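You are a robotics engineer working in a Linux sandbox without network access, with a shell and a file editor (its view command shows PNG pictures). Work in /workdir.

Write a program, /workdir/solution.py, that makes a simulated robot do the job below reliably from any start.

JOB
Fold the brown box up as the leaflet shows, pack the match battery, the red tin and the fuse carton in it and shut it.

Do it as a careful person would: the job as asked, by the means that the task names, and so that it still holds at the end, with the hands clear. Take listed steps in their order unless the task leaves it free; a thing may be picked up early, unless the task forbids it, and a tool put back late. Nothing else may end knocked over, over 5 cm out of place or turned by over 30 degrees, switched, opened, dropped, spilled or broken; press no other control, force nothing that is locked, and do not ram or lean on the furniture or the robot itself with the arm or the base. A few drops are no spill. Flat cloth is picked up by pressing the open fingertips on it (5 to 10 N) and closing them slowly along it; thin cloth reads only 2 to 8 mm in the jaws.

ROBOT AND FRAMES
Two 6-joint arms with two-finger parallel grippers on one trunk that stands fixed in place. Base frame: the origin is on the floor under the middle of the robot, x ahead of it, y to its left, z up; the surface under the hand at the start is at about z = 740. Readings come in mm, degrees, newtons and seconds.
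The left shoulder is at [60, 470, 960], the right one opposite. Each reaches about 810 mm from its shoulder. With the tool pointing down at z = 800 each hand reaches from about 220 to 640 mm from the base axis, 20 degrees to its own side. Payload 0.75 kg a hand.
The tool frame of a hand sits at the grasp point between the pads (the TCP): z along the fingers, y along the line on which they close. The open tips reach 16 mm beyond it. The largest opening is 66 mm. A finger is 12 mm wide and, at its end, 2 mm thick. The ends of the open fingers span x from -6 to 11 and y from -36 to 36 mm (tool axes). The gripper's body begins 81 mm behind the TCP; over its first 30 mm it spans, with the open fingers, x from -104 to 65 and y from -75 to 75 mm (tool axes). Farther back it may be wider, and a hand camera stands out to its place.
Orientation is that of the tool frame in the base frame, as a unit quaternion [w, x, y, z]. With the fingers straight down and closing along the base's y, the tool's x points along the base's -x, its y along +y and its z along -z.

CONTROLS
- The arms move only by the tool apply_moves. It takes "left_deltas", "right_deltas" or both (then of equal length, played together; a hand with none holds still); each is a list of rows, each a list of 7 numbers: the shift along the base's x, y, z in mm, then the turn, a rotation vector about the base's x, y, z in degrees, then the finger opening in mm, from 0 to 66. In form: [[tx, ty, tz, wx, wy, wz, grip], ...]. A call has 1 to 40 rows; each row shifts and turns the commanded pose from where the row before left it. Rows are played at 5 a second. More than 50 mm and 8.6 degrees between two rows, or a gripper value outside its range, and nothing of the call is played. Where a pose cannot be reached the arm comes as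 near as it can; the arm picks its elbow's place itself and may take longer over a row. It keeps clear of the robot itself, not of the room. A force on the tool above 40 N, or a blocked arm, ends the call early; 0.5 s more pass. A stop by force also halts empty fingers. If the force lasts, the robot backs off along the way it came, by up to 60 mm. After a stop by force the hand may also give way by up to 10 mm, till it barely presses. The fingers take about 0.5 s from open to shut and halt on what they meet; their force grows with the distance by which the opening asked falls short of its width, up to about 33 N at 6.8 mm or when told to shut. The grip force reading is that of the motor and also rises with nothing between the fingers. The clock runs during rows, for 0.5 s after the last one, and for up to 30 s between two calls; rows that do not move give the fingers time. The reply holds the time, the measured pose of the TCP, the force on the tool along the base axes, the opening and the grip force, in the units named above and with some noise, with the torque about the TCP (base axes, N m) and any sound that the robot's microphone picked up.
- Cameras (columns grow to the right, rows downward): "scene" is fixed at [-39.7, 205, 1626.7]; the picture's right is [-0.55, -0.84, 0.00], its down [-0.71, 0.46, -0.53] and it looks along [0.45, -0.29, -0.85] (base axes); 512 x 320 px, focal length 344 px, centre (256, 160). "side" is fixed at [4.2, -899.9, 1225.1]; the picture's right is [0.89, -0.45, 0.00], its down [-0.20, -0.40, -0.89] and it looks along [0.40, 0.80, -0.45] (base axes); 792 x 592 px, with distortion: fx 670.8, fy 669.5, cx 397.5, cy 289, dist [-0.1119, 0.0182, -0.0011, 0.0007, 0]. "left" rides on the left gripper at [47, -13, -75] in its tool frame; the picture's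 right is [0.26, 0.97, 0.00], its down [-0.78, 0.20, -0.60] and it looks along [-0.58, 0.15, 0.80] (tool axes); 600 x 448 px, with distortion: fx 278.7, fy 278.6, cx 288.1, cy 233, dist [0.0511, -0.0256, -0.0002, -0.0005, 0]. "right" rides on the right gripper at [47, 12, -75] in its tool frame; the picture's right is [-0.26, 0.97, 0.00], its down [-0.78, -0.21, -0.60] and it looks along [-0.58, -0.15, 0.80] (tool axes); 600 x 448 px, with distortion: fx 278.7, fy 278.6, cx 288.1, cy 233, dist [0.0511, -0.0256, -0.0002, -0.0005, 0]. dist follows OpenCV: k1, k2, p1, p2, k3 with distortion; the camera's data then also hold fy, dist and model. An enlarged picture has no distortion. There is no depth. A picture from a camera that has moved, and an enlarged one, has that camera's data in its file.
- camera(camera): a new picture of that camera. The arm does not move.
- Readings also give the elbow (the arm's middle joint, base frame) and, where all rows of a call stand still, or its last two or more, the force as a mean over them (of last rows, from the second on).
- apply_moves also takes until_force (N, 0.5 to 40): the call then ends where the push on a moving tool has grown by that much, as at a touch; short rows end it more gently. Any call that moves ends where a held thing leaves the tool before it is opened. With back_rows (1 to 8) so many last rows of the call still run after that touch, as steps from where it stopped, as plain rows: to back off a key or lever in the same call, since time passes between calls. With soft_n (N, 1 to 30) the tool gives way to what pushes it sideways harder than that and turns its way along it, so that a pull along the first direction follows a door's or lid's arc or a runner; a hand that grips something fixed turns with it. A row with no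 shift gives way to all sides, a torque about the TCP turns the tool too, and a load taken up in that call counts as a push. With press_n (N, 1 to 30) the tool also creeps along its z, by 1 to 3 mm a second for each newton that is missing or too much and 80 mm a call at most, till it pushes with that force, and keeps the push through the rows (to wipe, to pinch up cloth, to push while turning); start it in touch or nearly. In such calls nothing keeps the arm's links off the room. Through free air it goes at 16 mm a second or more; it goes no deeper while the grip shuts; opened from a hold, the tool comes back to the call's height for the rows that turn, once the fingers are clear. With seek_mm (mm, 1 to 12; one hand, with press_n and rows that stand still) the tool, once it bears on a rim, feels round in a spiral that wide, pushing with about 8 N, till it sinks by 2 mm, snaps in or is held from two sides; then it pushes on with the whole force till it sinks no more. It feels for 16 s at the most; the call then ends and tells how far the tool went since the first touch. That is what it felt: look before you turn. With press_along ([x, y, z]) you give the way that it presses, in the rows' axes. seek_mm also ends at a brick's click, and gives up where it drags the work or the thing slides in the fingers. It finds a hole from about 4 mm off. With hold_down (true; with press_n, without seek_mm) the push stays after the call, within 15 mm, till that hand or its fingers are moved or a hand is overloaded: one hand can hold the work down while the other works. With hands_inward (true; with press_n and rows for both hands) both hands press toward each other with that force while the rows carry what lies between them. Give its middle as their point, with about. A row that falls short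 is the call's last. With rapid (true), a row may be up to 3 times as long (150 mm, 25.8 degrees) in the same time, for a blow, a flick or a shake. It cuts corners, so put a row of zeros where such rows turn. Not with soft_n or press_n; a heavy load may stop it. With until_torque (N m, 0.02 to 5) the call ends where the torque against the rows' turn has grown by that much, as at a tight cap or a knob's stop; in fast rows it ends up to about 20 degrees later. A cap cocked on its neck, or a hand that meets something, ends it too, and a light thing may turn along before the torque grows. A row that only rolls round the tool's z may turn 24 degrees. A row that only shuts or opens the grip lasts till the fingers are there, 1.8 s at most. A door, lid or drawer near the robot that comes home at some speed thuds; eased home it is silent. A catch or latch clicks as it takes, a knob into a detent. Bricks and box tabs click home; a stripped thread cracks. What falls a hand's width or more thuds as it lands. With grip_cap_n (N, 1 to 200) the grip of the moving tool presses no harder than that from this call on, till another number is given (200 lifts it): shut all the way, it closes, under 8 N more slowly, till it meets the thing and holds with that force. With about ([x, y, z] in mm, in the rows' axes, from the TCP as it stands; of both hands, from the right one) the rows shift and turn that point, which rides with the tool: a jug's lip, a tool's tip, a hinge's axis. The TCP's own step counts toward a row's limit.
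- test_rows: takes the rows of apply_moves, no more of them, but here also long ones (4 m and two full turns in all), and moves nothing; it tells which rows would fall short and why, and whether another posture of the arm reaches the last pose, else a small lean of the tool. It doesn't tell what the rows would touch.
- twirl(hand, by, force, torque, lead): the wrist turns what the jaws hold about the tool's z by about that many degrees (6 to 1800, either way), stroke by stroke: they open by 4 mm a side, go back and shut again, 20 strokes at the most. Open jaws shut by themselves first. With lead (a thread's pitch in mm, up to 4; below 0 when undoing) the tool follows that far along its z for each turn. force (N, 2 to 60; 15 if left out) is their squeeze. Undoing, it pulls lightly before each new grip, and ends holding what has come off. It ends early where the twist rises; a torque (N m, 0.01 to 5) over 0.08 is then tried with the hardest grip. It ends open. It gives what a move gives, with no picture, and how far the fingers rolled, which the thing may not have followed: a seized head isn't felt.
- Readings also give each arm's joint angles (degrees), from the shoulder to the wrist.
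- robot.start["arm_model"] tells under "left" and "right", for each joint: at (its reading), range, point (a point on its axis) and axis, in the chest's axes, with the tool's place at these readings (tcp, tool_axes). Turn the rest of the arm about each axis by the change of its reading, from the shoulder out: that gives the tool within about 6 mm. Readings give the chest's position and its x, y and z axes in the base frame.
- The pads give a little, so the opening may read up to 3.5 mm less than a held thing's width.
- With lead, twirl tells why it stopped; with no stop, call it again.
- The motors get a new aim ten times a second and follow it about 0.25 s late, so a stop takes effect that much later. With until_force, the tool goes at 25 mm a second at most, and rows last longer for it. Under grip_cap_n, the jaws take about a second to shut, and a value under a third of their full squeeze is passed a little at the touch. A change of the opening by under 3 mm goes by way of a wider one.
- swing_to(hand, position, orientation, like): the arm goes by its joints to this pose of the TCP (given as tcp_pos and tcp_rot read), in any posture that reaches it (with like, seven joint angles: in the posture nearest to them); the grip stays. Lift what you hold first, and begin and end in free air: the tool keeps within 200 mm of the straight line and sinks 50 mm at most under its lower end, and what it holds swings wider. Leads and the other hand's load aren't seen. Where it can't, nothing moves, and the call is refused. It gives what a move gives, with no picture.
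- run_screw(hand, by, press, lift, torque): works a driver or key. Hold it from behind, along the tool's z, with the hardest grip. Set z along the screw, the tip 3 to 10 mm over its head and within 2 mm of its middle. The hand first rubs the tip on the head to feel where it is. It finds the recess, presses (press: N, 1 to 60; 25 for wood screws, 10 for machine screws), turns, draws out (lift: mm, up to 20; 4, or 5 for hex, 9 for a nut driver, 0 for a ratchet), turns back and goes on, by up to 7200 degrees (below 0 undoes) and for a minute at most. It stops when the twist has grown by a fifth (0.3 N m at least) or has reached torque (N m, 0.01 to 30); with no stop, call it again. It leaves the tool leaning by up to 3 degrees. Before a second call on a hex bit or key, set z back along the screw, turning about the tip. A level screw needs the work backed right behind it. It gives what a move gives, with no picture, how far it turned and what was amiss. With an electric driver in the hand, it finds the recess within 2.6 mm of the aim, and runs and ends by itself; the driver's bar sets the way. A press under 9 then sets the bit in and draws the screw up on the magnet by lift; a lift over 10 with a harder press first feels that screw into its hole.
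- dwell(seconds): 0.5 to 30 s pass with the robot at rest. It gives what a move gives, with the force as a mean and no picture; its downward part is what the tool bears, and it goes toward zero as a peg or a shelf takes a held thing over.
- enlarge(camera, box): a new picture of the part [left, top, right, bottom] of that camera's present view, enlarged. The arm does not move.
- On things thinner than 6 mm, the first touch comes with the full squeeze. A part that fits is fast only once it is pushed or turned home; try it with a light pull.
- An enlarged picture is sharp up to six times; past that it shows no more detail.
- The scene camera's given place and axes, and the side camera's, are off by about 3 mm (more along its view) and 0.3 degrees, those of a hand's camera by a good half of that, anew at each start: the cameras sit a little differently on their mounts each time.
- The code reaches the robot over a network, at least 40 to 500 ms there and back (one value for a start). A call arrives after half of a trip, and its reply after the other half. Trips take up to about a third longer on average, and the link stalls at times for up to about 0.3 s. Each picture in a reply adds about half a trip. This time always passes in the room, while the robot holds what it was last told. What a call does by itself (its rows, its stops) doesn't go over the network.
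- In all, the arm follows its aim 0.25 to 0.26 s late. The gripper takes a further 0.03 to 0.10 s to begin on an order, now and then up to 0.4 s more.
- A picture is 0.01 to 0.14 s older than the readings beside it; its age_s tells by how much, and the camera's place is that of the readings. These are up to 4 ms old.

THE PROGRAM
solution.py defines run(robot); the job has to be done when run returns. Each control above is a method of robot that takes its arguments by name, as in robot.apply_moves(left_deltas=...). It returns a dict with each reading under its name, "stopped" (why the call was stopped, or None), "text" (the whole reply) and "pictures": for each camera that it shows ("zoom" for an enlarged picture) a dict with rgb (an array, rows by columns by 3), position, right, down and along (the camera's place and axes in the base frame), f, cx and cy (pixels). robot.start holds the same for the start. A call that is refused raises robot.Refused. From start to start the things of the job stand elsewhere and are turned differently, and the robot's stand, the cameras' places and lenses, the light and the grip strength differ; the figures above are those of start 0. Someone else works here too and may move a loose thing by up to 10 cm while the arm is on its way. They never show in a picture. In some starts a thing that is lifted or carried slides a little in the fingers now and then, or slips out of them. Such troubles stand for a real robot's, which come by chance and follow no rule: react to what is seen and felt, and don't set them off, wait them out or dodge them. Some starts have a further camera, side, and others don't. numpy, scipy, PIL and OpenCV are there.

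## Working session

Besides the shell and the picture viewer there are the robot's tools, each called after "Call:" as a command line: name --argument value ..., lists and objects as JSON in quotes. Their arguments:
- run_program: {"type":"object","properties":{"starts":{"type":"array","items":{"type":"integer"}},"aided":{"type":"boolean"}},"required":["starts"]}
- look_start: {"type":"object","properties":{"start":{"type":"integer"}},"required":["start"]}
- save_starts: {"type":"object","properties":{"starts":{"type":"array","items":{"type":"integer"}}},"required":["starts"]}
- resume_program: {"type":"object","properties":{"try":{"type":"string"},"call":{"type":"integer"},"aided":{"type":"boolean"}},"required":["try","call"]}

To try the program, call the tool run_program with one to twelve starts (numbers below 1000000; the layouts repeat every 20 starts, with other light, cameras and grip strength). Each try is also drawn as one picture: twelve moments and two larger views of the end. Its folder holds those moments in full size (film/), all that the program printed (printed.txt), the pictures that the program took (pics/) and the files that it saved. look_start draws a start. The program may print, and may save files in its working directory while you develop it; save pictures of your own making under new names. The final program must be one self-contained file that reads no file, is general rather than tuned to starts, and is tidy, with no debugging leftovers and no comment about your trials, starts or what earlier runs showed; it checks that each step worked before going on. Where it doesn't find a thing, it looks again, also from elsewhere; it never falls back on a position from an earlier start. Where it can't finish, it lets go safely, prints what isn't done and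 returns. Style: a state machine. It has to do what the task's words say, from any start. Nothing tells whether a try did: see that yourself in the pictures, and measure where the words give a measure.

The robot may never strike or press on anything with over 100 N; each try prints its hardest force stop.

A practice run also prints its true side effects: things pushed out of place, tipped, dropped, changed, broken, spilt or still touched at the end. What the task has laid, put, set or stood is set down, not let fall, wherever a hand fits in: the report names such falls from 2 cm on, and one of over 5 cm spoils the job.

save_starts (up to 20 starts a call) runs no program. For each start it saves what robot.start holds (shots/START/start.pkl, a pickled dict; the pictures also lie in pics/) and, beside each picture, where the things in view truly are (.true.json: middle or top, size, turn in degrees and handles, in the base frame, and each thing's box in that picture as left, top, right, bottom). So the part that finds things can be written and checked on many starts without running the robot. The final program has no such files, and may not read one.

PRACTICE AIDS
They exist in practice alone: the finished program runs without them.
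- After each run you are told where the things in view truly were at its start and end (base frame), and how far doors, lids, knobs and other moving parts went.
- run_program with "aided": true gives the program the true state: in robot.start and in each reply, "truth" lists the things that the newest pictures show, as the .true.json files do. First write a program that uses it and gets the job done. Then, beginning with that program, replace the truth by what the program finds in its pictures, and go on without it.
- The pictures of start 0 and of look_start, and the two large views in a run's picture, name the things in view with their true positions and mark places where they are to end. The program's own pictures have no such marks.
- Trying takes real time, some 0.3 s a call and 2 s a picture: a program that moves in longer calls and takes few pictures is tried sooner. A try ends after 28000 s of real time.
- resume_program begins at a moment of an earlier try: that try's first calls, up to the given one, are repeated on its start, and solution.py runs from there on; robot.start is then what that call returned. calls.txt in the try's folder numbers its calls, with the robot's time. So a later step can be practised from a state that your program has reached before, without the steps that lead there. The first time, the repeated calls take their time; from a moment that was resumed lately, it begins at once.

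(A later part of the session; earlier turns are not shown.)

```bash
cd /workdir; cat src/a_geom.py src/b_blank.py src/d_sight.py
```

```text
"""Fold the brown box, pack the battery, the tin and the carton in it, and shut it.

Lengths are in mm, angles in degrees and forces in N, in the base frame unless told otherwise.
"""
import re
from collections import Counter
from contextlib import suppress
from dataclasses import dataclass, field, replace
from enum import Enum

import cv2
import numpy as np
from scipy import ndimage
from scipy.spatial.transform import Rotation

X, Y, Z = np.eye(3)
TABLE = 740.0


class Trouble(Exception):
    """A step that cannot be finished."""


# ---------------------------------------------------------------- geometry

def vec(*values):
    return np.array(values, float)


def norm(v):
    return float(np.linalg.norm(v))


def unit(v):
    return np.asarray(v, float) / norm(v)


def cos(angle):
    return np.cos(np.radians(angle))


def sin(angle):
    return np.sin(np.radians(angle))


def atan2(y, x):
    return np.degrees(np.arctan2(y, x))


def wrap(angle, period=360):
    return (angle + period / 2) % period - period / 2


def turn_by(rotation_vector):
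    return cv2.Rodrigues(np.radians(np.asarray(rotation_vector, float)))[0]


def turn_vector(matrix):
    return Rotation.from_matrix(matrix).as_rotvec(degrees=True)


def about_z(angle):
    c, s = cos(angle), sin(angle)
    return np.array([[c, -s, 0], [s, c, 0], [0, 0, 1]])


def about_y(angle):
    c, s = cos(angle), sin(angle)
    return np.array([[c, 0, s], [0, 1, 0], [-s, 0, c]])


def level(azimuth):
    return vec(cos(azimuth), sin(azimuth), 0)


def upright(x_axis):
    """The tool pointing straight down, with its x along x_axis."""
    x = unit(np.asarray(x_axis, float) * [1, 1, 0])
    return np.column_stack([x, np.cross(-Z, x), -Z])


def leaning(turn, toward, angle):
    """The tool at `turn`, tipped so that its fingers point by `angle` toward a level direction."""
    return turn_by(angle * np.cross(unit(toward), Z)) @ turn


# ---------------------------------------------------------------- the blank
# Box frame: u across the box, v toward its front wall, w up from the table.

CARD = 3.0


def mirrored(outline):
    return [(-u, v) for u, v in outline[::-1]]


def symmetric(half):
    return half + mirrored(half)


@dataclass
class Panel:
    parent: str
    pivot: tuple      # a point of its crease on the flat blank
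    outward: tuple    # the way that it extends from the crease
    outline: list

    @property
    def length(self):
        """From the pivot straight out to the edge."""
        points = np.array(self.outline) - self.pivot
        out, aside = points @ self.outward, points @ (-self.outward[1], self.outward[0])
        return max(np.interp(0, *zip(*sorted([(aside[i - 1], out[i - 1]), (aside[i], out[i])])))
                   for i in range(len(out)) if aside[i - 1] * aside[i] < 0)


SIDE = [(101.5, -83), (152, -83), (152, 83), (101.5, 83)]
FRONT_EAR = [(104.5, 83), (150, 83), (150, 124), (140.3, 143.5), (104.5, 143.5)]
BACK_EAR = [(104.5, -83), (104.5, -141), (140.3, -141), (150, -121.5), (150, -83)]
WING = [(97, -295), (139.3, -277.5), (139.3, -190.5), (131, -174), (124, -162), (114, -151),
        (104, -144.5), (97, -143.5)]
PANELS = {
    "base": Panel(None, (0, 0), (0, 1), symmetric([(101.5, -86.5), (101.5, 86.5)])),
    "far side": Panel("base", (101.5, 0), (1, 0), SIDE),
    "near side": Panel("base", (-101.5, 0), (-1, 0), mirrored(SIDE)),
    "far front ear": Panel("far side", (127, 83), (0, 1), FRONT_EAR),
    "near front ear": Panel("near side", (-127, 83), (0, 1), mirrored(FRONT_EAR)),
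    "far back ear": Panel("far side", (127, -83), (0, -1), BACK_EAR),
    "near back ear": Panel("near side", (-127, -83), (0, -1), mirrored(BACK_EAR)),
    "front": Panel("base", (0, 86.5), (0, 1), symmetric([(102.5, 86.5), (102.5, 137.5)])),
    "top": Panel("front", (0, 137.5), (0, 1), symmetric([(98.5, 137.5), (98.5, 144.4)])),
    "inner": Panel("top", (0, 144.4), (0, 1), symmetric(
        [(98.5, 144.4), (95.7, 194), (73.5, 194), (71.5, 197.3), (41, 197.3), (39, 194)])),
    "back": Panel("base", (0, -86.5), (0, -1), symmetric([(101.5, -137.6), (101.5, -86.5)])),
    "lid": Panel("back", (0, -137.6), (0, -1), symmetric([(97, -301), (97, -137.6)])),
    "far wing": Panel("lid", (97, -232), (1, 0), WING),
    "near wing": Panel("lid", (-97, -232), (-1, 0), mirrored(WING)),
    "flap": Panel("lid", (0, -301), (0, -1), symmetric([(80, -344), (91.5, -301)])),
}


@dataclass
class Box:
    centre: np.ndarray    # the middle of the base's underside
    yaw: float
    angle: dict = field(default_factory=lambda: dict.fromkeys(PANELS, 0.0))

    def way(self, u, v, w=0):
        return about_z(self.yaw) @ vec(u, v, w)

    def at(self, u, v, w=0):
        return self.centre + self.way(u, v, w)

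    def local(self, point):
        return (point - self.centre) @ about_z(self.yaw)

    def moved(self, centre, yaw):
        return Box(vec(*centre[:2], self.centre[2]), yaw, dict(self.angle))

    def frames(self):
        """For each panel the turn and shift that take the flat blank's points to their places."""
        frames = {"base": (about_z(self.yaw), self.centre)}
        for name, panel in PANELS.items():
            if panel.parent:
                turn, shift = frames[panel.parent]
                pivot = vec(*panel.pivot, CARD / 2)
                fold = turn_by(self.angle[name] * vec(panel.outward[1], -panel.outward[0], 0))
                frames[name] = turn @ fold, shift + turn @ (pivot - fold @ pivot)
        return frames

    def on(self, name, u, v, w=CARD / 2):
        turn, shift = self.frames()[name]
        return shift + turn @ vec(u, v, w)

    def corners(self):
        """The corners of every panel."""
        return [shift + np.array([(u, v, CARD / 2) for u, v in PANELS[name].outline]) @ turn.T
                for name, (turn, shift) in self.frames().items()]

    @property
    def raised(self):
        """The lid's angle with the table: 180 when it is shut."""
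        return self.angle["back"] + self.angle["lid"]

    def bent(self, **angles):
        return Box(self.centre, self.yaw, {**self.angle, **angles})

    @staticmethod
    def shades(view):
        """How much each pixel speaks for lying on the box, and for lying beside it."""
        return view.card - view.mat, view.mat - view.card


# ---------------------------------------------------------------- the things to pack

@dataclass
class Item:
    name: str
    size: tuple                 # length, width and height
    colour: str
    berth: tuple                # its place in the box
    centre: np.ndarray = None   # the middle of its underside
    yaw: float = 0.0            # the way that its length lies
    dropped: bool = False       # it slipped from the fingers and has not been set down since

    @property
    def round(self):
        return self.size[0] == self.size[1]

    def moved(self, centre, yaw):
        return replace(self, centre=vec(*centre[:2], self.centre[2]), yaw=yaw)

    @property
    def footprint(self):
        ring = ([level(angle) for angle in range(0, 360, 20)] if self.round
                else [X + Y, Y - X, -X - Y, X - Y])
        return self.centre + (np.array(ring) * self.size / 2) @ about_z(self.yaw).T

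    def corners(self):
        """The corners of every face."""
        low = self.footprint
        high = low + self.size[2] * Z
        return [high] + [np.array([low[i - 1], low[i], high[i], high[i - 1]]) for i in range(len(low))]

    def shades(self, view):
        """How much each pixel speaks for lying on the item, and for lying beside it."""
        own, ground = getattr(view, self.colour), view.mat + view.card
        if self.colour == "black":
            ground, labelled = ground * (1 - own), np.maximum(own, .2 * view.plain)
        else:
            labelled = 1.45 * own + .2 * view.plain * (1 - view.black)
        others = (view.red + view.yellow) * (1 - own)
        return labelled + .65 * view.pale * ground - ground - others, ground - own

# ---------------------------------------------------------------- pictures

def sample(image, pixels, outside=0.0):
    return ndimage.map_coordinates(image, [pixels[..., 1], pixels[..., 0]], order=1, cval=outside)


def filled(shape, polygons):
    mask = np.zeros(shape, np.uint8)
    for polygon in polygons:
        cv2.fillPoly(mask, [np.round(np.clip(polygon, -2e3, 3e3) * 16).astype(np.int32)], 1, shift=4)
    return mask


def islands(mask, seeds, anchors):
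    """The patches of a mask that hold one of the seeds and none of the anchors."""
    patches, _ = ndimage.label(ndimage.binary_opening(mask, iterations=2))
    seeded, anchored = (np.isin(patches, patches[pixels & (patches > 0)]) for pixels in (seeds, anchors))
    free = mask & ~ndimage.binary_dilation(anchored, iterations=2)
    return ndimage.binary_propagation(seeded & ~anchored, mask=free)


class View:
    """A picture, its pixels sorted by colour, and its camera."""

    def __init__(self, picture, hand=None):
        self.focal = vec(picture["f"], picture.get("fy", picture["f"]))
        self.middle = vec(picture["cx"], picture["cy"])
        self.distortion = vec(*picture.get("dist", [0] * 5))
        self.place = vec(*picture["position"])
        self.axes = np.column_stack([picture[key] for key in ("right", "down", "along")])
        self.hand = hand
        if hand:
            place, turn = hand.read_pose
            self.joints = hand.joints
            self.place, self.axes = (self.place - place) @ turn, turn.T @ self.axes
        self.rgb = picture["rgb"]  #D
        self.sort(picture["rgb"])

    def sort(self, rgb):
        r, g, b = np.moveaxis(cv2.GaussianBlur(rgb.astype(np.float32), (0, 0), .7), 2, 0)
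        mat = (g - r > .025 * (g + r) + 3.5) & (g > 1.1 * b)
        warm = (r > .95 * g) & (b < .86 * r) & (r > 45) & (r - b > 22)
        hue = (g - b) / np.maximum(r - b, 1)
        red = warm & (hue < .3) & (r - b > 35)
        yellow = warm & (b < np.minimum(hue - .3, .54) * g)
        card = warm & ~red & ~yellow
        plain = ~(mat | red | yellow | card)
        hull = cv2.convexHull(np.int32(np.argwhere(ndimage.binary_opening(mat, iterations=2))[:, ::-1]))
        self.table = filled(mat.shape, [] if hull is None else [hull[:, 0]])
        dark = ~mat & (np.maximum(r, g) < .7 * np.median(np.r_[g[mat], 120]))
        self.warmth = r - g
        self.mat, self.red, self.yellow, self.card, self.plain = np.float32([mat, red, yellow, card, plain])
        self.pale = np.float32(card & (b > .7 * r))
        self.black = np.float32(self.black_things(plain, dark) & ~mat)

    def black_things(self, plain, dark):
        """What is black and lies apart from the fingers and the room, with the label that it bears."""
        anchors, within = np.pad(np.zeros_like(dark)[1:-1, 1:-1], 1, constant_values=True), True
        if self.hand:
            anchors, within = anchors | self.fingers(dark.shape), self.table > 0
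        seeds = ndimage.binary_opening(dark, iterations=2)
        things = islands(plain & within, seeds, anchors) | islands(dark & within, seeds, anchors)
        return ndimage.binary_fill_holes(ndimage.binary_closing(things, iterations=4))

    def fingers(self, shape):
        """Pixels that lie on the hand's own fingers."""
        lines = [np.array([vec(4, side * (self.hand.gap / 2 + 2), z) for z in (8, -30)]) for side in (1, -1)]
        return filled(shape, [self.project(line, (self.place, self.axes)) for line in lines]) > 0

    def pose(self, errors=None):
        if not self.hand:
            return self.place, self.axes
        errors = self.hand.errors if errors is None else errors
        place, turn = self.hand.actual(self.joints, errors)
        return place + turn @ (self.place + errors[MOUNT]), turn @ turn_by(errors[AIM]) @ self.axes

    def project(self, points, pose=None):
        """Pixels; points behind or far beside the camera come to lie well outside the picture."""
        place, axes = pose or self.pose()
        seen = (points - place) @ axes
        depth = np.maximum(seen[..., 2], np.linalg.norm(seen[..., :2], axis=-1) / 2.2 + 1e-6)
        x, y = seen[..., 0] / depth, seen[..., 1] / depth
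        k1, k2, p1, p2, k3 = self.distortion
        r = np.minimum(x * x + y * y, 2)
        grow = 1 + r * (k1 + r * (k2 + r * k3))
        return self.middle + self.focal * np.stack([x * grow + 2 * p1 * x * y + p2 * (r + 2 * x * x),
                                                    y * grow + 2 * p2 * x * y + p1 * (r + 2 * y * y)], -1)

    def cover(self, thing):
        """The part of the picture that a thing fills."""
        pose, parts = self.pose(), np.arange(4)[:, None] / 4
        return filled(self.mat.shape, [
            self.project((a[:, None] + parts * (np.roll(a, -1, 0) - a)[:, None]).reshape(-1, 3), pose)
            for a in thing.corners()])

    def from_above(self, images, centre, cell, half):
        """Images of this view laid onto the level of a centre, in a square around it."""
        steps = np.arange(-half, half + 1) * cell
        pixels = np.float32(self.project(centre + steps[:, None, None] * Y + steps[:, None] * X))
        return [cv2.remap(image, pixels, None, cv2.INTER_LINEAR) for image in images]

    def shadow(self, thing, centre, cell, half):
        """The part of such a square that a thing hides."""
        eye = self.pose()[0]
        cast = [eye + (a - eye) * (centre[2] - eye[2]) / np.minimum(a[:, 2:] - eye[2], -20)
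                for a in thing.corners()]
        return filled((2 * half + 1,) * 2, [(a - centre)[:, :2] / cell + half for a in cast])

    def edges(self, pixels, normals, reach):
        """Where the card ends and the mat begins, along each normal; NaN where that is not seen."""
        steps = np.arange(-reach - 4, reach + 4.1, .5)
        line = pixels[:, None] + steps[:, None] * normals[:, None]
        warmth, card, mat = (sample(image, line) for image in (self.warmth, self.card, self.mat))
        k = np.arange(8, len(steps) - 9)
        outside = warmth[:, k + 7]
        half = (outside + np.maximum(warmth[:, k - 6], 0)) / 2
        before, after = warmth[:, k] - half, warmth[:, k + 1] - half
        crossing = (before > 0) & (after <= 0) & (card[:, k - 7] > .5) & (mat[:, k + 7] > .5)
        offsets = np.where(crossing, steps[k] + .5 * before / np.maximum(before - after, 1e-6), np.inf)
        nearest = offsets[np.arange(len(pixels)), abs(offsets).argmin(1)]
        return np.where(np.isfinite(nearest), nearest, np.nan)


def search(thing, views, radius, turns, cell):
    """The place within a radius, and the turn, at which a thing's shape best fits the views.

    The score is 1 where all of the thing and of the ground around it is seen in every view.
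    """
    points = np.concatenate(thing.corners())
    centre = vec(*thing.centre[:2], points[:, 2].mean() if isinstance(thing, Item) else TABLE)
    extent = np.linalg.norm(points - centre, axis=1).max()
    rim, half, reach = max(2, int(extent / 12 / cell)), int((1.2 * extent + 25) / cell), int(radius / cell)
    maps = [view.from_above(thing.shades(view), centre, cell, half + reach) for view in views]
    best = -np.inf, thing
    for turn in turns:
        turned, scores = thing.moved(thing.centre, thing.yaw + turn), 0
        for view, images in zip(views, maps):
            inside = view.shadow(turned, centre, cell, half)
            beside = cv2.dilate(inside, np.ones((3, 3)), iterations=rim) - inside
            for image, mask in zip(images, (inside, beside)):
                scores += cv2.matchTemplate(image, np.float32(mask / max(1, mask.sum())), cv2.TM_CCORR)
        row, column = np.unravel_index(scores.argmax(), scores.shape)
        score = scores[row, column] / (2 * len(views))
        if score > best[0]:
            best = score, turned.moved(thing.centre + cell * vec(column - reach, row - reach, 0), turned.yaw)
    return best


def rim_points():
    """Points along the edges of all panels: the panel's number, the point and the outward normal."""
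    numbers, points, normals = [], [], []
    for number, panel in enumerate(PANELS.values()):
        corners = np.array(panel.outline, float)
        for a, b in zip(corners, np.roll(corners, -1, 0)):
            count = int(norm(b - a) / 6)
            along = unit(b - a)
            normal = vec(along[1], -along[0]) * np.sign(cv2.contourArea(np.float32(corners), True))
            for part in (np.arange(count) + .5) / max(count, 1):
                numbers.append(number)
                points.append([*(a + (b - a) * part), CARD / 2])
                normals.append([*normal, 0])
    return np.array(numbers), np.array(points), np.array(normals)


RIM_PANEL, RIM, RIM_NORMAL = rim_points()


def placed(box, panels, points):
    turns, shifts = (np.array(part)[panels] for part in zip(*box.frames().values()))
    return np.einsum("nij,nj->ni", turns, points) + shifts


class Outline:
    """Points of the box's outline against the mat, paired with where a view shows them."""

    def __init__(self, view, box, reach):
        pose = view.pose()
        points = placed(box, RIM_PANEL, RIM)
        face, outward = (placed(box, RIM_PANEL, RIM + way) - points for way in (Z, RIM_NORMAL))
        tangent = np.cross(face, outward)
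        across = np.cross(points - pose[0], tangent)
        across /= np.linalg.norm(across, axis=1, keepdims=True)
        across *= np.sign((across * outward).sum(1, keepdims=True))
        edge = np.sign((across * face).sum(1, keepdims=True)) * CARD / 2
        points += edge * face
        pixels = view.project(points, pose)
        along = view.project(points + tangent, pose) - pixels
        normals = along[:, ::-1] * [1, -1] / (np.linalg.norm(along, axis=1, keepdims=True) + 1e-9)
        normals *= np.sign((normals * (view.project(points + across, pose) - pixels)).sum(1, keepdims=True))
        covered = view.cover(box)
        free = np.flatnonzero(np.all([sample(covered, pixels + step * normals, 1) == 0
                                      for step in (2, 4, 6, min(reach, 16))], 0))
        pixels, normals = pixels[free], normals[free]
        offsets = view.edges(pixels, normals, reach)
        found = np.isfinite(offsets)
        line = pixels + np.linspace(-reach, reach, 7)[:, None, None] * normals
        belied = np.all(sample(view.mat, line) > .5, 0) | np.all(sample(view.card, line) > .5, 0)
        self.belied = int((belied & ~found).sum())
        self.view, self.panels, self.normals = view, RIM_PANEL[free[found]], normals[found]
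        self.points = (RIM + edge * Z)[free[found]]
        self.pixels = pixels[found] + offsets[found, None] * self.normals
        self.scale = ((points[free[found]] - pose[0]) @ pose[1][:, 2]) / view.focal[0]

    def misses(self, box, errors):
        """By how many mm the picture's edge lies outside each point."""
        pixels = self.view.project(placed(box, self.panels, self.points), self.view.pose(errors))
        return (((self.pixels - pixels) * self.normals).sum(1) - errors[BLOOM]) * self.scale


class Sight:
    """Finds things with the hands' cameras, and learns the hands' errors from the box's outline."""

    NOISE = 2.5                           # mm, of one point of the outline; they err together

    def __init__(self, link):
        self.link, self.hands = link, [link.left, link.right]
        self.mount = {hand: View(link.robot.start["pictures"][hand.name], hand) for hand in self.hands}
        self.forget()

    def forget(self):
        self.doubt = np.diag(np.tile(ERROR_SPREAD, 2) ** 2)
        for hand in self.hands:
            hand.errors = np.zeros(len(ERROR_SPREAD))

    def picture(self, hand):
        return View(self.link.robot.camera(camera=hand.name)["pictures"][hand.name], hand)

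    def fixed_views(self):
        return [View(self.link.robot.camera(camera=name)["pictures"][name])
                for name in self.link.robot.start["pictures"] if name not in ("left", "right")]

    def view_from(self, hand, eye, target, across, haste=.7):
        """A picture from as near the eye as the hand gets, the target just over the fingers in it.

        To spare the wrist a degree of turning, the camera may stay off by `haste` mm.
        """
        mount, gaze, wrist = self.mount[hand], unit(vec(0, -.3, 1)), haste * hand.joints[5]
        eye = vec(np.clip(eye[0], 235, 460), hand.sign * min(hand.sign * eye[1], 40), eye[2])
        home = unit((hand.shoulder - eye) * [1, 1, 0])
        shifts = [back * home - down * Z for back in range(-90, 520, 30) for down in (0, 40, 80)]
        best = np.inf, None, None
        for shift in sorted(shifts, key=norm):
            if norm(shift) < best[0] and eye[2] + shift[2] > TABLE + 190:
                along = unit(target - eye - shift)
                for flip in (1, -1):
                    right = flip * unit(across - (across @ along) * along)
                    turn = (np.column_stack([right, np.cross(along, right), along])
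                            @ np.array([X, np.cross(gaze, X), gaze]) @ mount.axes.T)
                    if hand.reaches(eye + shift, turn, 8, mount.place):
                        turning = abs(hand.solve(eye + shift, turn, mount.place)[5] - wrist)
                        cost = norm(shift) + haste * turning
                        if cost < best[0]:
                            best = cost, eye + shift + turn @ (TIP - mount.place), turn
        if best[1] is not None:
            hand.travel(*best[1:], OPEN)
        return self.picture(hand)

    def adjust(self, box, views, spread, reaches):
        """Fit the box's place, the angles in `spread` and the hands' errors to the outline."""
        names, size = list(spread), len(ERROR_SPREAD)
        count = 3 + len(names)
        prior = np.r_[box.centre[:2], box.yaw, [box.angle[name] for name in names],
                      self.hands[0].errors, self.hands[1].errors]
        weight = np.diag(np.r_[vec(30, 30, 8, *spread.values()) ** -2, np.zeros(2 * size)])
        weight[count:, count:] = np.linalg.inv(self.doubt)

        def shaped(x):
            return box.moved(x[:2], x[2]).bent(**dict(zip(names, x[3:count])))

        def linearised(outline, x):
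            first = count + size * self.hands.index(outline.view.hand)
            misses = outline.misses(shaped(x), x[first:first + size])
            slopes = np.zeros((len(x), len(misses)))
            for i in [*range(count), *range(first, first + size)]:
                y = x + .01 * np.eye(len(x))[i]
                slopes[i] = (outline.misses(shaped(y), y[first:first + size]) - misses) / .01
            return misses, slopes.T

        x = prior
        for reach in reaches:
            misses, slopes = map(np.concatenate, zip(*[linearised(Outline(view, shaped(x), reach), x)
                                                       for view in views]))
            change = np.zeros(len(x))
            for _ in range(8):
                trust = self.NOISE ** -2 / (1 + ((misses + slopes @ change) / max(1, reach / 4)) ** 2)
                information = slopes.T @ (trust[:, None] * slopes) + weight
                change = -np.linalg.solve(information, slopes.T @ (trust * misses) + weight @ (x - prior))
            x = x + change
            self.hands[0].errors, self.hands[1].errors = x[count:].reshape(2, size)
        return shaped(x), np.linalg.inv(information)[count:, count:]

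    @staticmethod
    def agreement(box, views, reach=6, within=2.5):
        """How many points of the outline the views bear out, and how many they belie."""
        outlines = [Outline(view, box, reach) for view in views]
        misses = np.concatenate([o.misses(box, o.view.hand.errors) for o in outlines])
        near = int((abs(misses) < within).sum())
        say("   agree", near, len(misses) - near, sum(o.belied for o in outlines), "mm %.1f" % np.median(np.r_[abs(misses), 0]))  #D
        return near, len(misses) - near + sum(o.belied for o in outlines)

    def fit(self, box, views, loose=(), reaches=(12, 8, 5, 5)):
        """The box as the views show it, or None; the loose panels may stand at any angle."""
        before, expected = [hand.errors for hand in self.hands], box.angle
        spread = {name: 12 if name in loose else 4 for name in PANELS if name in loose or box.angle[name]}
        for _ in range(2 if loose else 1):
            for name in loose:
                box = self.swung(box, views, name, expected[name])
            self.hands[0].errors, self.hands[1].errors = before
            box, doubt = self.adjust(box, views, spread, reaches)
        seen, belied = self.agreement(box, views)
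        if seen > max(30, 2.5 * belied):
            self.doubt = doubt + np.diag(np.tile(ERROR_SPREAD / 50, 2) ** 2)
            return box
        self.hands[0].errors, self.hands[1].errors = before
        return None

    @staticmethod
    def covered(box, views):
        """How much more card than mat the box covers; beside the table the floor may look like card."""
        return sum(float((view.cover(box) * view.table * (view.card - view.mat)).sum()) for view in views)

    def swung(self, box, views, name, expected):
        """The box with one panel at the angle at which it covers the card best."""
        return max([box.bent(**{name: angle}) for angle in (expected, *range(0, 115, 6))],
                   key=lambda bent: self.covered(bent, views) - 3 * abs(bent.angle[name] - expected))

    def opened(self, box, views):
        """The box with its back wall and lid at the angles at which they cover the card best."""
        return max([box.bent(back=back, lid=lid) for back in range(0, 91, 10) for lid in range(0, 91, 10)
                    if abs(back - lid) <= 40],
                   key=lambda bent: self.covered(bent, views) + 10 * (bent.angle["back"] + bent.angle["lid"]))

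    def confirm(self, hand, thing):
        """Make sure, just before touching a thing, that it still lies where it was seen."""
        view = self.picture(hand)
        if isinstance(thing, Box):
            seen, belied = self.agreement(thing, [view], 16, 7)
            stayed = belied <= max(12, seen)
        else:
            score, found = search(thing, [view], 24, (0,), 2)
            say("   glance %.2f" % score, found.centre - thing.centre)  #D
            stayed = score > .25 and norm(found.centre - thing.centre) < 10
        if not stayed:
            raise Trouble("a thing is no longer where it was seen")
```

View /workdir/runs/094_start54/pics/001_scene.png

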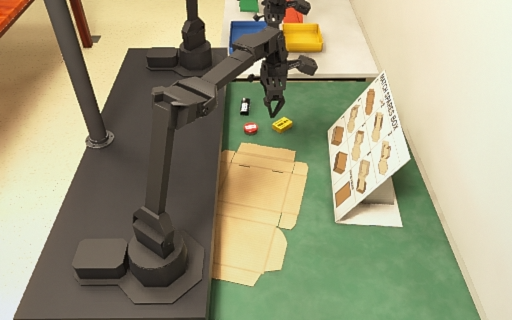

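View /workdir/runs/094_start54/pics/008_left.png

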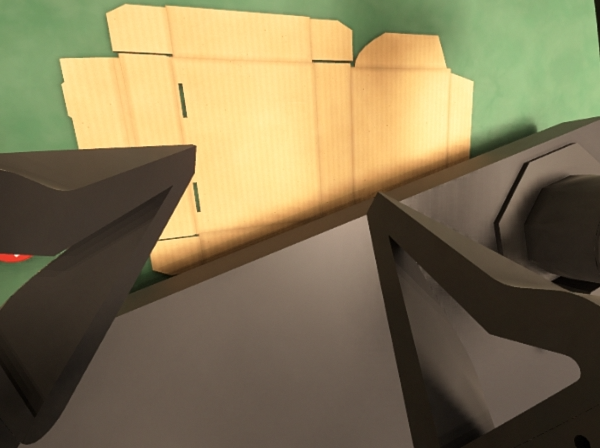

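```bash
cd /workdir; cat my/lk.py; cat src/z_dev.py; cat mk.sh fin.sh; cat my/rolls.py
```

```text
# python3 my/lk.py RUN N [N...] : draws looks with the fitted box; load(run,n) gives views, guess, loose, sight
exec(open('/workdir/my/base.py').read())
def say(*a): pass
def load(run,n):
    d=sorted(glob.glob(f'/workdir/runs/{run}*'))[0]; L=pickle.load(open(f'{d}/look{n:02d}.pkl','rb'))
    link=Link(FakeRobot(pickle.load(open(d+'/start.pkl','rb')))); sight=Sight(link); sight.doubt=L['doubt']
    link.left.errors,link.right.errors=L['errors']; views=[]
    for s in L['views']:
        v=View(dict(rgb=cv2.imdecode(s['rgb'],1),f=1,cx=0,cy=0,position=[0,0,0],right=X,down=Y,along=Z))
        for k in('focal','middle','distortion','place','axes','joints'): setattr(v,k,s[k])
        v.hand=s['hand'] and getattr(link,s['hand']); v.sort(v.rgb); views.append(v)
    return L,views,sight
def draw(v,box):
    im=v.rgb[...,::-1].copy(); c=np.uint8(v.mat[...,None]*[0,110,0]+v.card[...,None]*[70,120,170]+v.black[...,None]*[150,100,85])
    for i in(im,c):
        for a in box.corners():
            p=v.project((a[:,None]+np.arange(4)[:,None]/4*(np.roll(a,-1,0)-a)[:,None]).reshape(-1,3)); cv2.polylines(i,[np.int32(p*16)],True,(255,0,255),1,cv2.LINE_AA,4)
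    return np.hstack([im,c])
if __name__=='__main__':
    ims=[]
    for n in sys.argv[2:]:
        L,views,sight=load(sys.argv[1],int(n)); box=Box(**(L['box'] or L['guess'])); print(n,L['loose'],sight.agreement(box,views))
        ims+=[cv2.resize(draw(v,box),(900,336),interpolation=cv2.INTER_AREA) for v in views]
    if len(ims)%2: ims.append(ims[0]*0)
    cv2.imwrite('/workdir/my/a.png',np.vstack([np.hstack(ims[i:i+2]) for i in range(0,len(ims),2)]))

import pickle, os, json, sys
np.set_printoptions(precision=1, suppress=True, linewidth=220)
TRUE={'left side':'far side','right side':'near side','left front ear':'far front ear','right front ear':'near front ear','left back ear':'far back ear','right back ear':'near back ear','front wall':'front','wall top':'top','inner wall':'inner','back wall':'back','lid':'lid','left lid wing':'far wing','right lid wing':'near wing','lid flap':'flap'}
OUT=open('dbg.txt','w'); TRACE=open('trace.pkl','wb'); DEV={'n':0,'ang':{},'job':None,'k':0,'last':{}}
def say(*a): print(*a,file=OUT,flush=True)
class Spy:
    def __init__(s,robot): s.r=robot; s.start=robot.start; s.Refused=robot.Refused; s.take(robot.start)
    def take(s,r):
        if 'clock' in r: DEV['clock']=r['clock']
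        for t in r.get('truth',[]):
            if t['name'][10:] in TRUE: DEV['ang'][TRUE[t['name'][10:]]]=t['now']
            else: DEV[t['name']]=t
    def __getattr__(s,k):
        def f(**kw):
            r=getattr(s.r,k)(**kw); DEV['n']+=1; s.take(r)
            j=DEV['job']; TRACE.write(pickle.dumps((DEV['n'],k,kw,{a:b for a,b in r.items() if a not in('pictures','truth','text')},j and [(h.command,h.aim,h.lead,h.strain) for h in (j.left,j.right)]))); TRACE.flush()
            extra=[l for l in r['text'].split('\n') if not l.startswith(('left_','right_','chest','clock','left joints','right joints','stops so far','force stops'))]
            if extra and k=='apply_moves': say('   >>',DEV['n'],' | '.join(extra)[:240])
            return r
        return f
def short(n): return ''.join(w[0] for w in n.split()) if ' ' in n else n
def state(every=False):
    if 'brown box' not in DEV: return ''
    t=DEV['brown box']; a=DEV['ang']; ch={k:v for k,v in a.items() if abs(v-(0 if every else DEV['last'].get(k,0)))>1.5}; DEV['last'].update(ch)
    return ' '.join(f'{short(k)}:{v:.0f}' for k,v in ch.items())+f" | {t['centre'][0]:.0f} {t['centre'][1]:.0f} {t['yaw']%360-180:.0f}"+(f" tilt {t['tilt']}" if t['tilt'] else '')
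def note(tag,hand,tool=TIP):
    b=DEV['job'].box; say(DEV['n'],DEV.get('clock'),hand.name[0].upper(),tag,b.local(hand.at(tool)),'F',(hand.force@about_z(b.yaw)).round(),'g',hand.gap,hand.squeeze,state(),*(['load',hand.load()] if LOAD else []))
def crease_note(s,tag):
    h=s.hand; g=h.gap; M=np.array([s.out,s.axis,Z]); z=h.pose[1][:,2]; H=s.line
    say(DEV['n'],DEV.get('clock'),' ',tag,'in',(M@(h.at(s.inner(g))-H))[::2],'out',(M@(h.at(s.outer(g))-H))[::2],'phi %.0f'%atan2(z@s.out,-z[2]),'F',(M@h.force).round(),'g',g,h.squeeze,state())
Crease.note=crease_note
def slim(v): return dict(rgb=cv2.imencode('.png',v.rgb)[1],hand=v.hand and v.hand.name,**{k:getattr(v,k,None) for k in('focal','middle','distortion','place','axes','joints')})
def keep(job,views,box,guess=None):
    DEV['k']+=1; g=guess or job.box
    pickle.dump(dict(views=[slim(v) for v in views],box=box and vars(box),guess=vars(g),loose=job.loose,errors=[h.errors for h in job.sight.hands],doubt=job.sight.doubt,truth=(DEV.get('brown box'),dict(DEV['ang']))),open(f"look{DEV['k']:02d}.pkl",'wb'))
    say(DEV['n'],DEV.get('clock'),f"LOOK {DEV['k']}",'FAILED' if not box else ' '.join(f'{short(k)}:{v:.0f}' for k,v in box.angle.items() if v)+f' | {box.centre[0]:.1f} {box.centre[1]:.1f} {box.yaw:.1f}','  TRUE',state(True))
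    if guess: say('  L',job.left.errors,'\n  R',job.right.errors)
def item_note(job,it,score,view):
    t=DEV.get(it.name); DEV['k']+=1; pickle.dump(dict(views=[slim(view)],item=vars(it),errors=[h.errors for h in job.sight.hands]),open(f"item{DEV['k']:02d}.pkl",'wb'))
    say(DEV['n'],'SPOT',DEV['k'],it.name,'%.2f'%score,it.centre,'%.0f'%wrap(it.yaw,180),*(['TRUE',t['centre'],wrap(t['yaw']+90*('batt' in it.name),180),t.get('tilt')] if t else []))
def checkpoint(job,state):
    say('=====',DEV['n'],DEV.get('clock'),state.name)
    pickle.dump(dict(state=state.name,box=vars(job.box),seen=[h.name for h in job.seen_by],loose=job.loose,items=[vars(i) for i in job.items],errors=[h.errors for h in job.sight.hands],doubt=job.sight.doubt,clear=job.link.clear_height,mount=[(job.sight.mount[h].place,job.sight.mount[h].axes) for h in job.sight.hands],cams=list(job.link.robot.start['pictures'])),open(f"cp{DEV['n']+BASE:04d}.pkl",'wb'))
    DEV.setdefault('tries',Counter())[state.name]+=1
    return state.name==STOP or (CAP and DEV['tries'][state.name]>{'MAKE_ROOM':10,'PACK':9}.get(state.name,CAP))
BASE=0; LOAD=False; CAP=4; STOP=None; RESUME=None
def run(robot):
    global BASE
    spy=Spy(robot); state=State.FIND
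    if RESUME:
        BASE=RESUME[1]; C=pickle.load(open(f'/workdir/runs/{RESUME[0]}/cp{BASE:04d}.pkl','rb')); S=pickle.load(open(f"/workdir/runs/{RESUME[0]}/start.pkl",'rb'))
        r=spy.dwell(seconds=.5) if 'left_tcp_pos' not in robot.start else robot.start
        spy.start={**S,**{k:v for k,v in r.items() if k!='pictures'}}
    pickle.dump({k:v for k,v in spy.start.items()},open('start.pkl','wb'))
    job=DEV['job']=Job(spy)
    if RESUME:
        state=State[C['state']]; job.box=Box(**C['box']); job.seen_by=[getattr(job,n) for n in C['seen']]; job.loose=C['loose']
        for i,d in zip(job.items,C['items']): i.centre,i.yaw=d['centre'],d['yaw']
        job.left.errors,job.right.errors=C['errors']; job.sight.doubt=C['doubt']; job.link.clear_height=C['clear']
        for h,m in zip(job.sight.hands,C['mount']): job.sight.mount[h].place,job.sight.mount[h].axes=m
    job.run(state)
# usage: sh mk.sh [STOP] [run call]
cd /workdir/src; cat a_*.py b_*.py c_*.py d_*.py e_*.py f_*.py g_*.py z_dev.py > ../solution.py; cd ..
[ -n "$1" ] && echo "STOP='$1'" >> solution.py
[ -n "$2" ] && echo "RESUME=('$2',$3)" >> solution.py
python3 -m py_compile solution.py; python3 -m pyflakes solution.py 2>/dev/null | head
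# final build: no dev lines
cd /workdir/src; cat a_*.py b_*.py c_*.py d_*.py e_*.py f_*.py g_*.py | grep -v '#D$' > ../solution.py; cd ..
python3 -m py_compile solution.py; python3 -m pyflakes solution.py 2>/dev/null | head; awk 'length>110{print FILENAME": "FNR" long "length}' solution.py; grep -n "say(\|note(\|#D" solution.py
import re,sys,glob
for d in sorted(sum([glob.glob(f'runs/{p}*') for p in sys.argv[1:]],[])):
    ang={}; out=[]
    try: L=open(d+'/dbg.txt').read().split('\n')
    except: continue
    look=''
    for l in L:
        t=l.split('TRUE')[1] if 'LOOK' in l and 'TRUE' in l else (l if 'LOOK' not in l else '')
        for k,v in re.findall(r'(\w+):(-?\d+)',t): ang[k]=int(v)
        if 'LOOK' in l and 'TRUE' in l and '|' in l.split('TRUE')[0]:
            e=[float(x) for x in l.split('TRUE')[0].split('|')[1].split()]; tr=[float(x) for x in l.split('TRUE')[1].split('|')[1].split()[:3]]
            look='est-true %.1f %.1f %.1f'%tuple(a-b for a,b in zip(e,tr))
        if 'L behind the front' in l: print('##',d,look,'fs',ang.get('fs'),'ns',ang.get('ns')); out=[]
        if ' L roll' in l:
            F=re.search(r'F \[(.*?)\]',l)[1].split(); g=re.search(r' g (\S+)',l)[1]
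            out.append((ang.get('front'),ang.get('top',0),ang.get('inner'),ang.get('ffe'),ang.get('nfe'),ang.get('fs'),ang.get('ns'),int(float(F[2])),round(float(g))))
        if ' L rolled' in l:
            for n,r in zip('front top inner ffe nfe fs ns Fz gap'.split(),zip(*out)):
                if n in('front','inner','top','ffe','nfe','Fz','gap','fs'): print('   %5s'%n,' '.join('%4d'%x for x in r))
        if re.search(r' (R press \d|L draw)|click',l): print('    ',l[:150])
```

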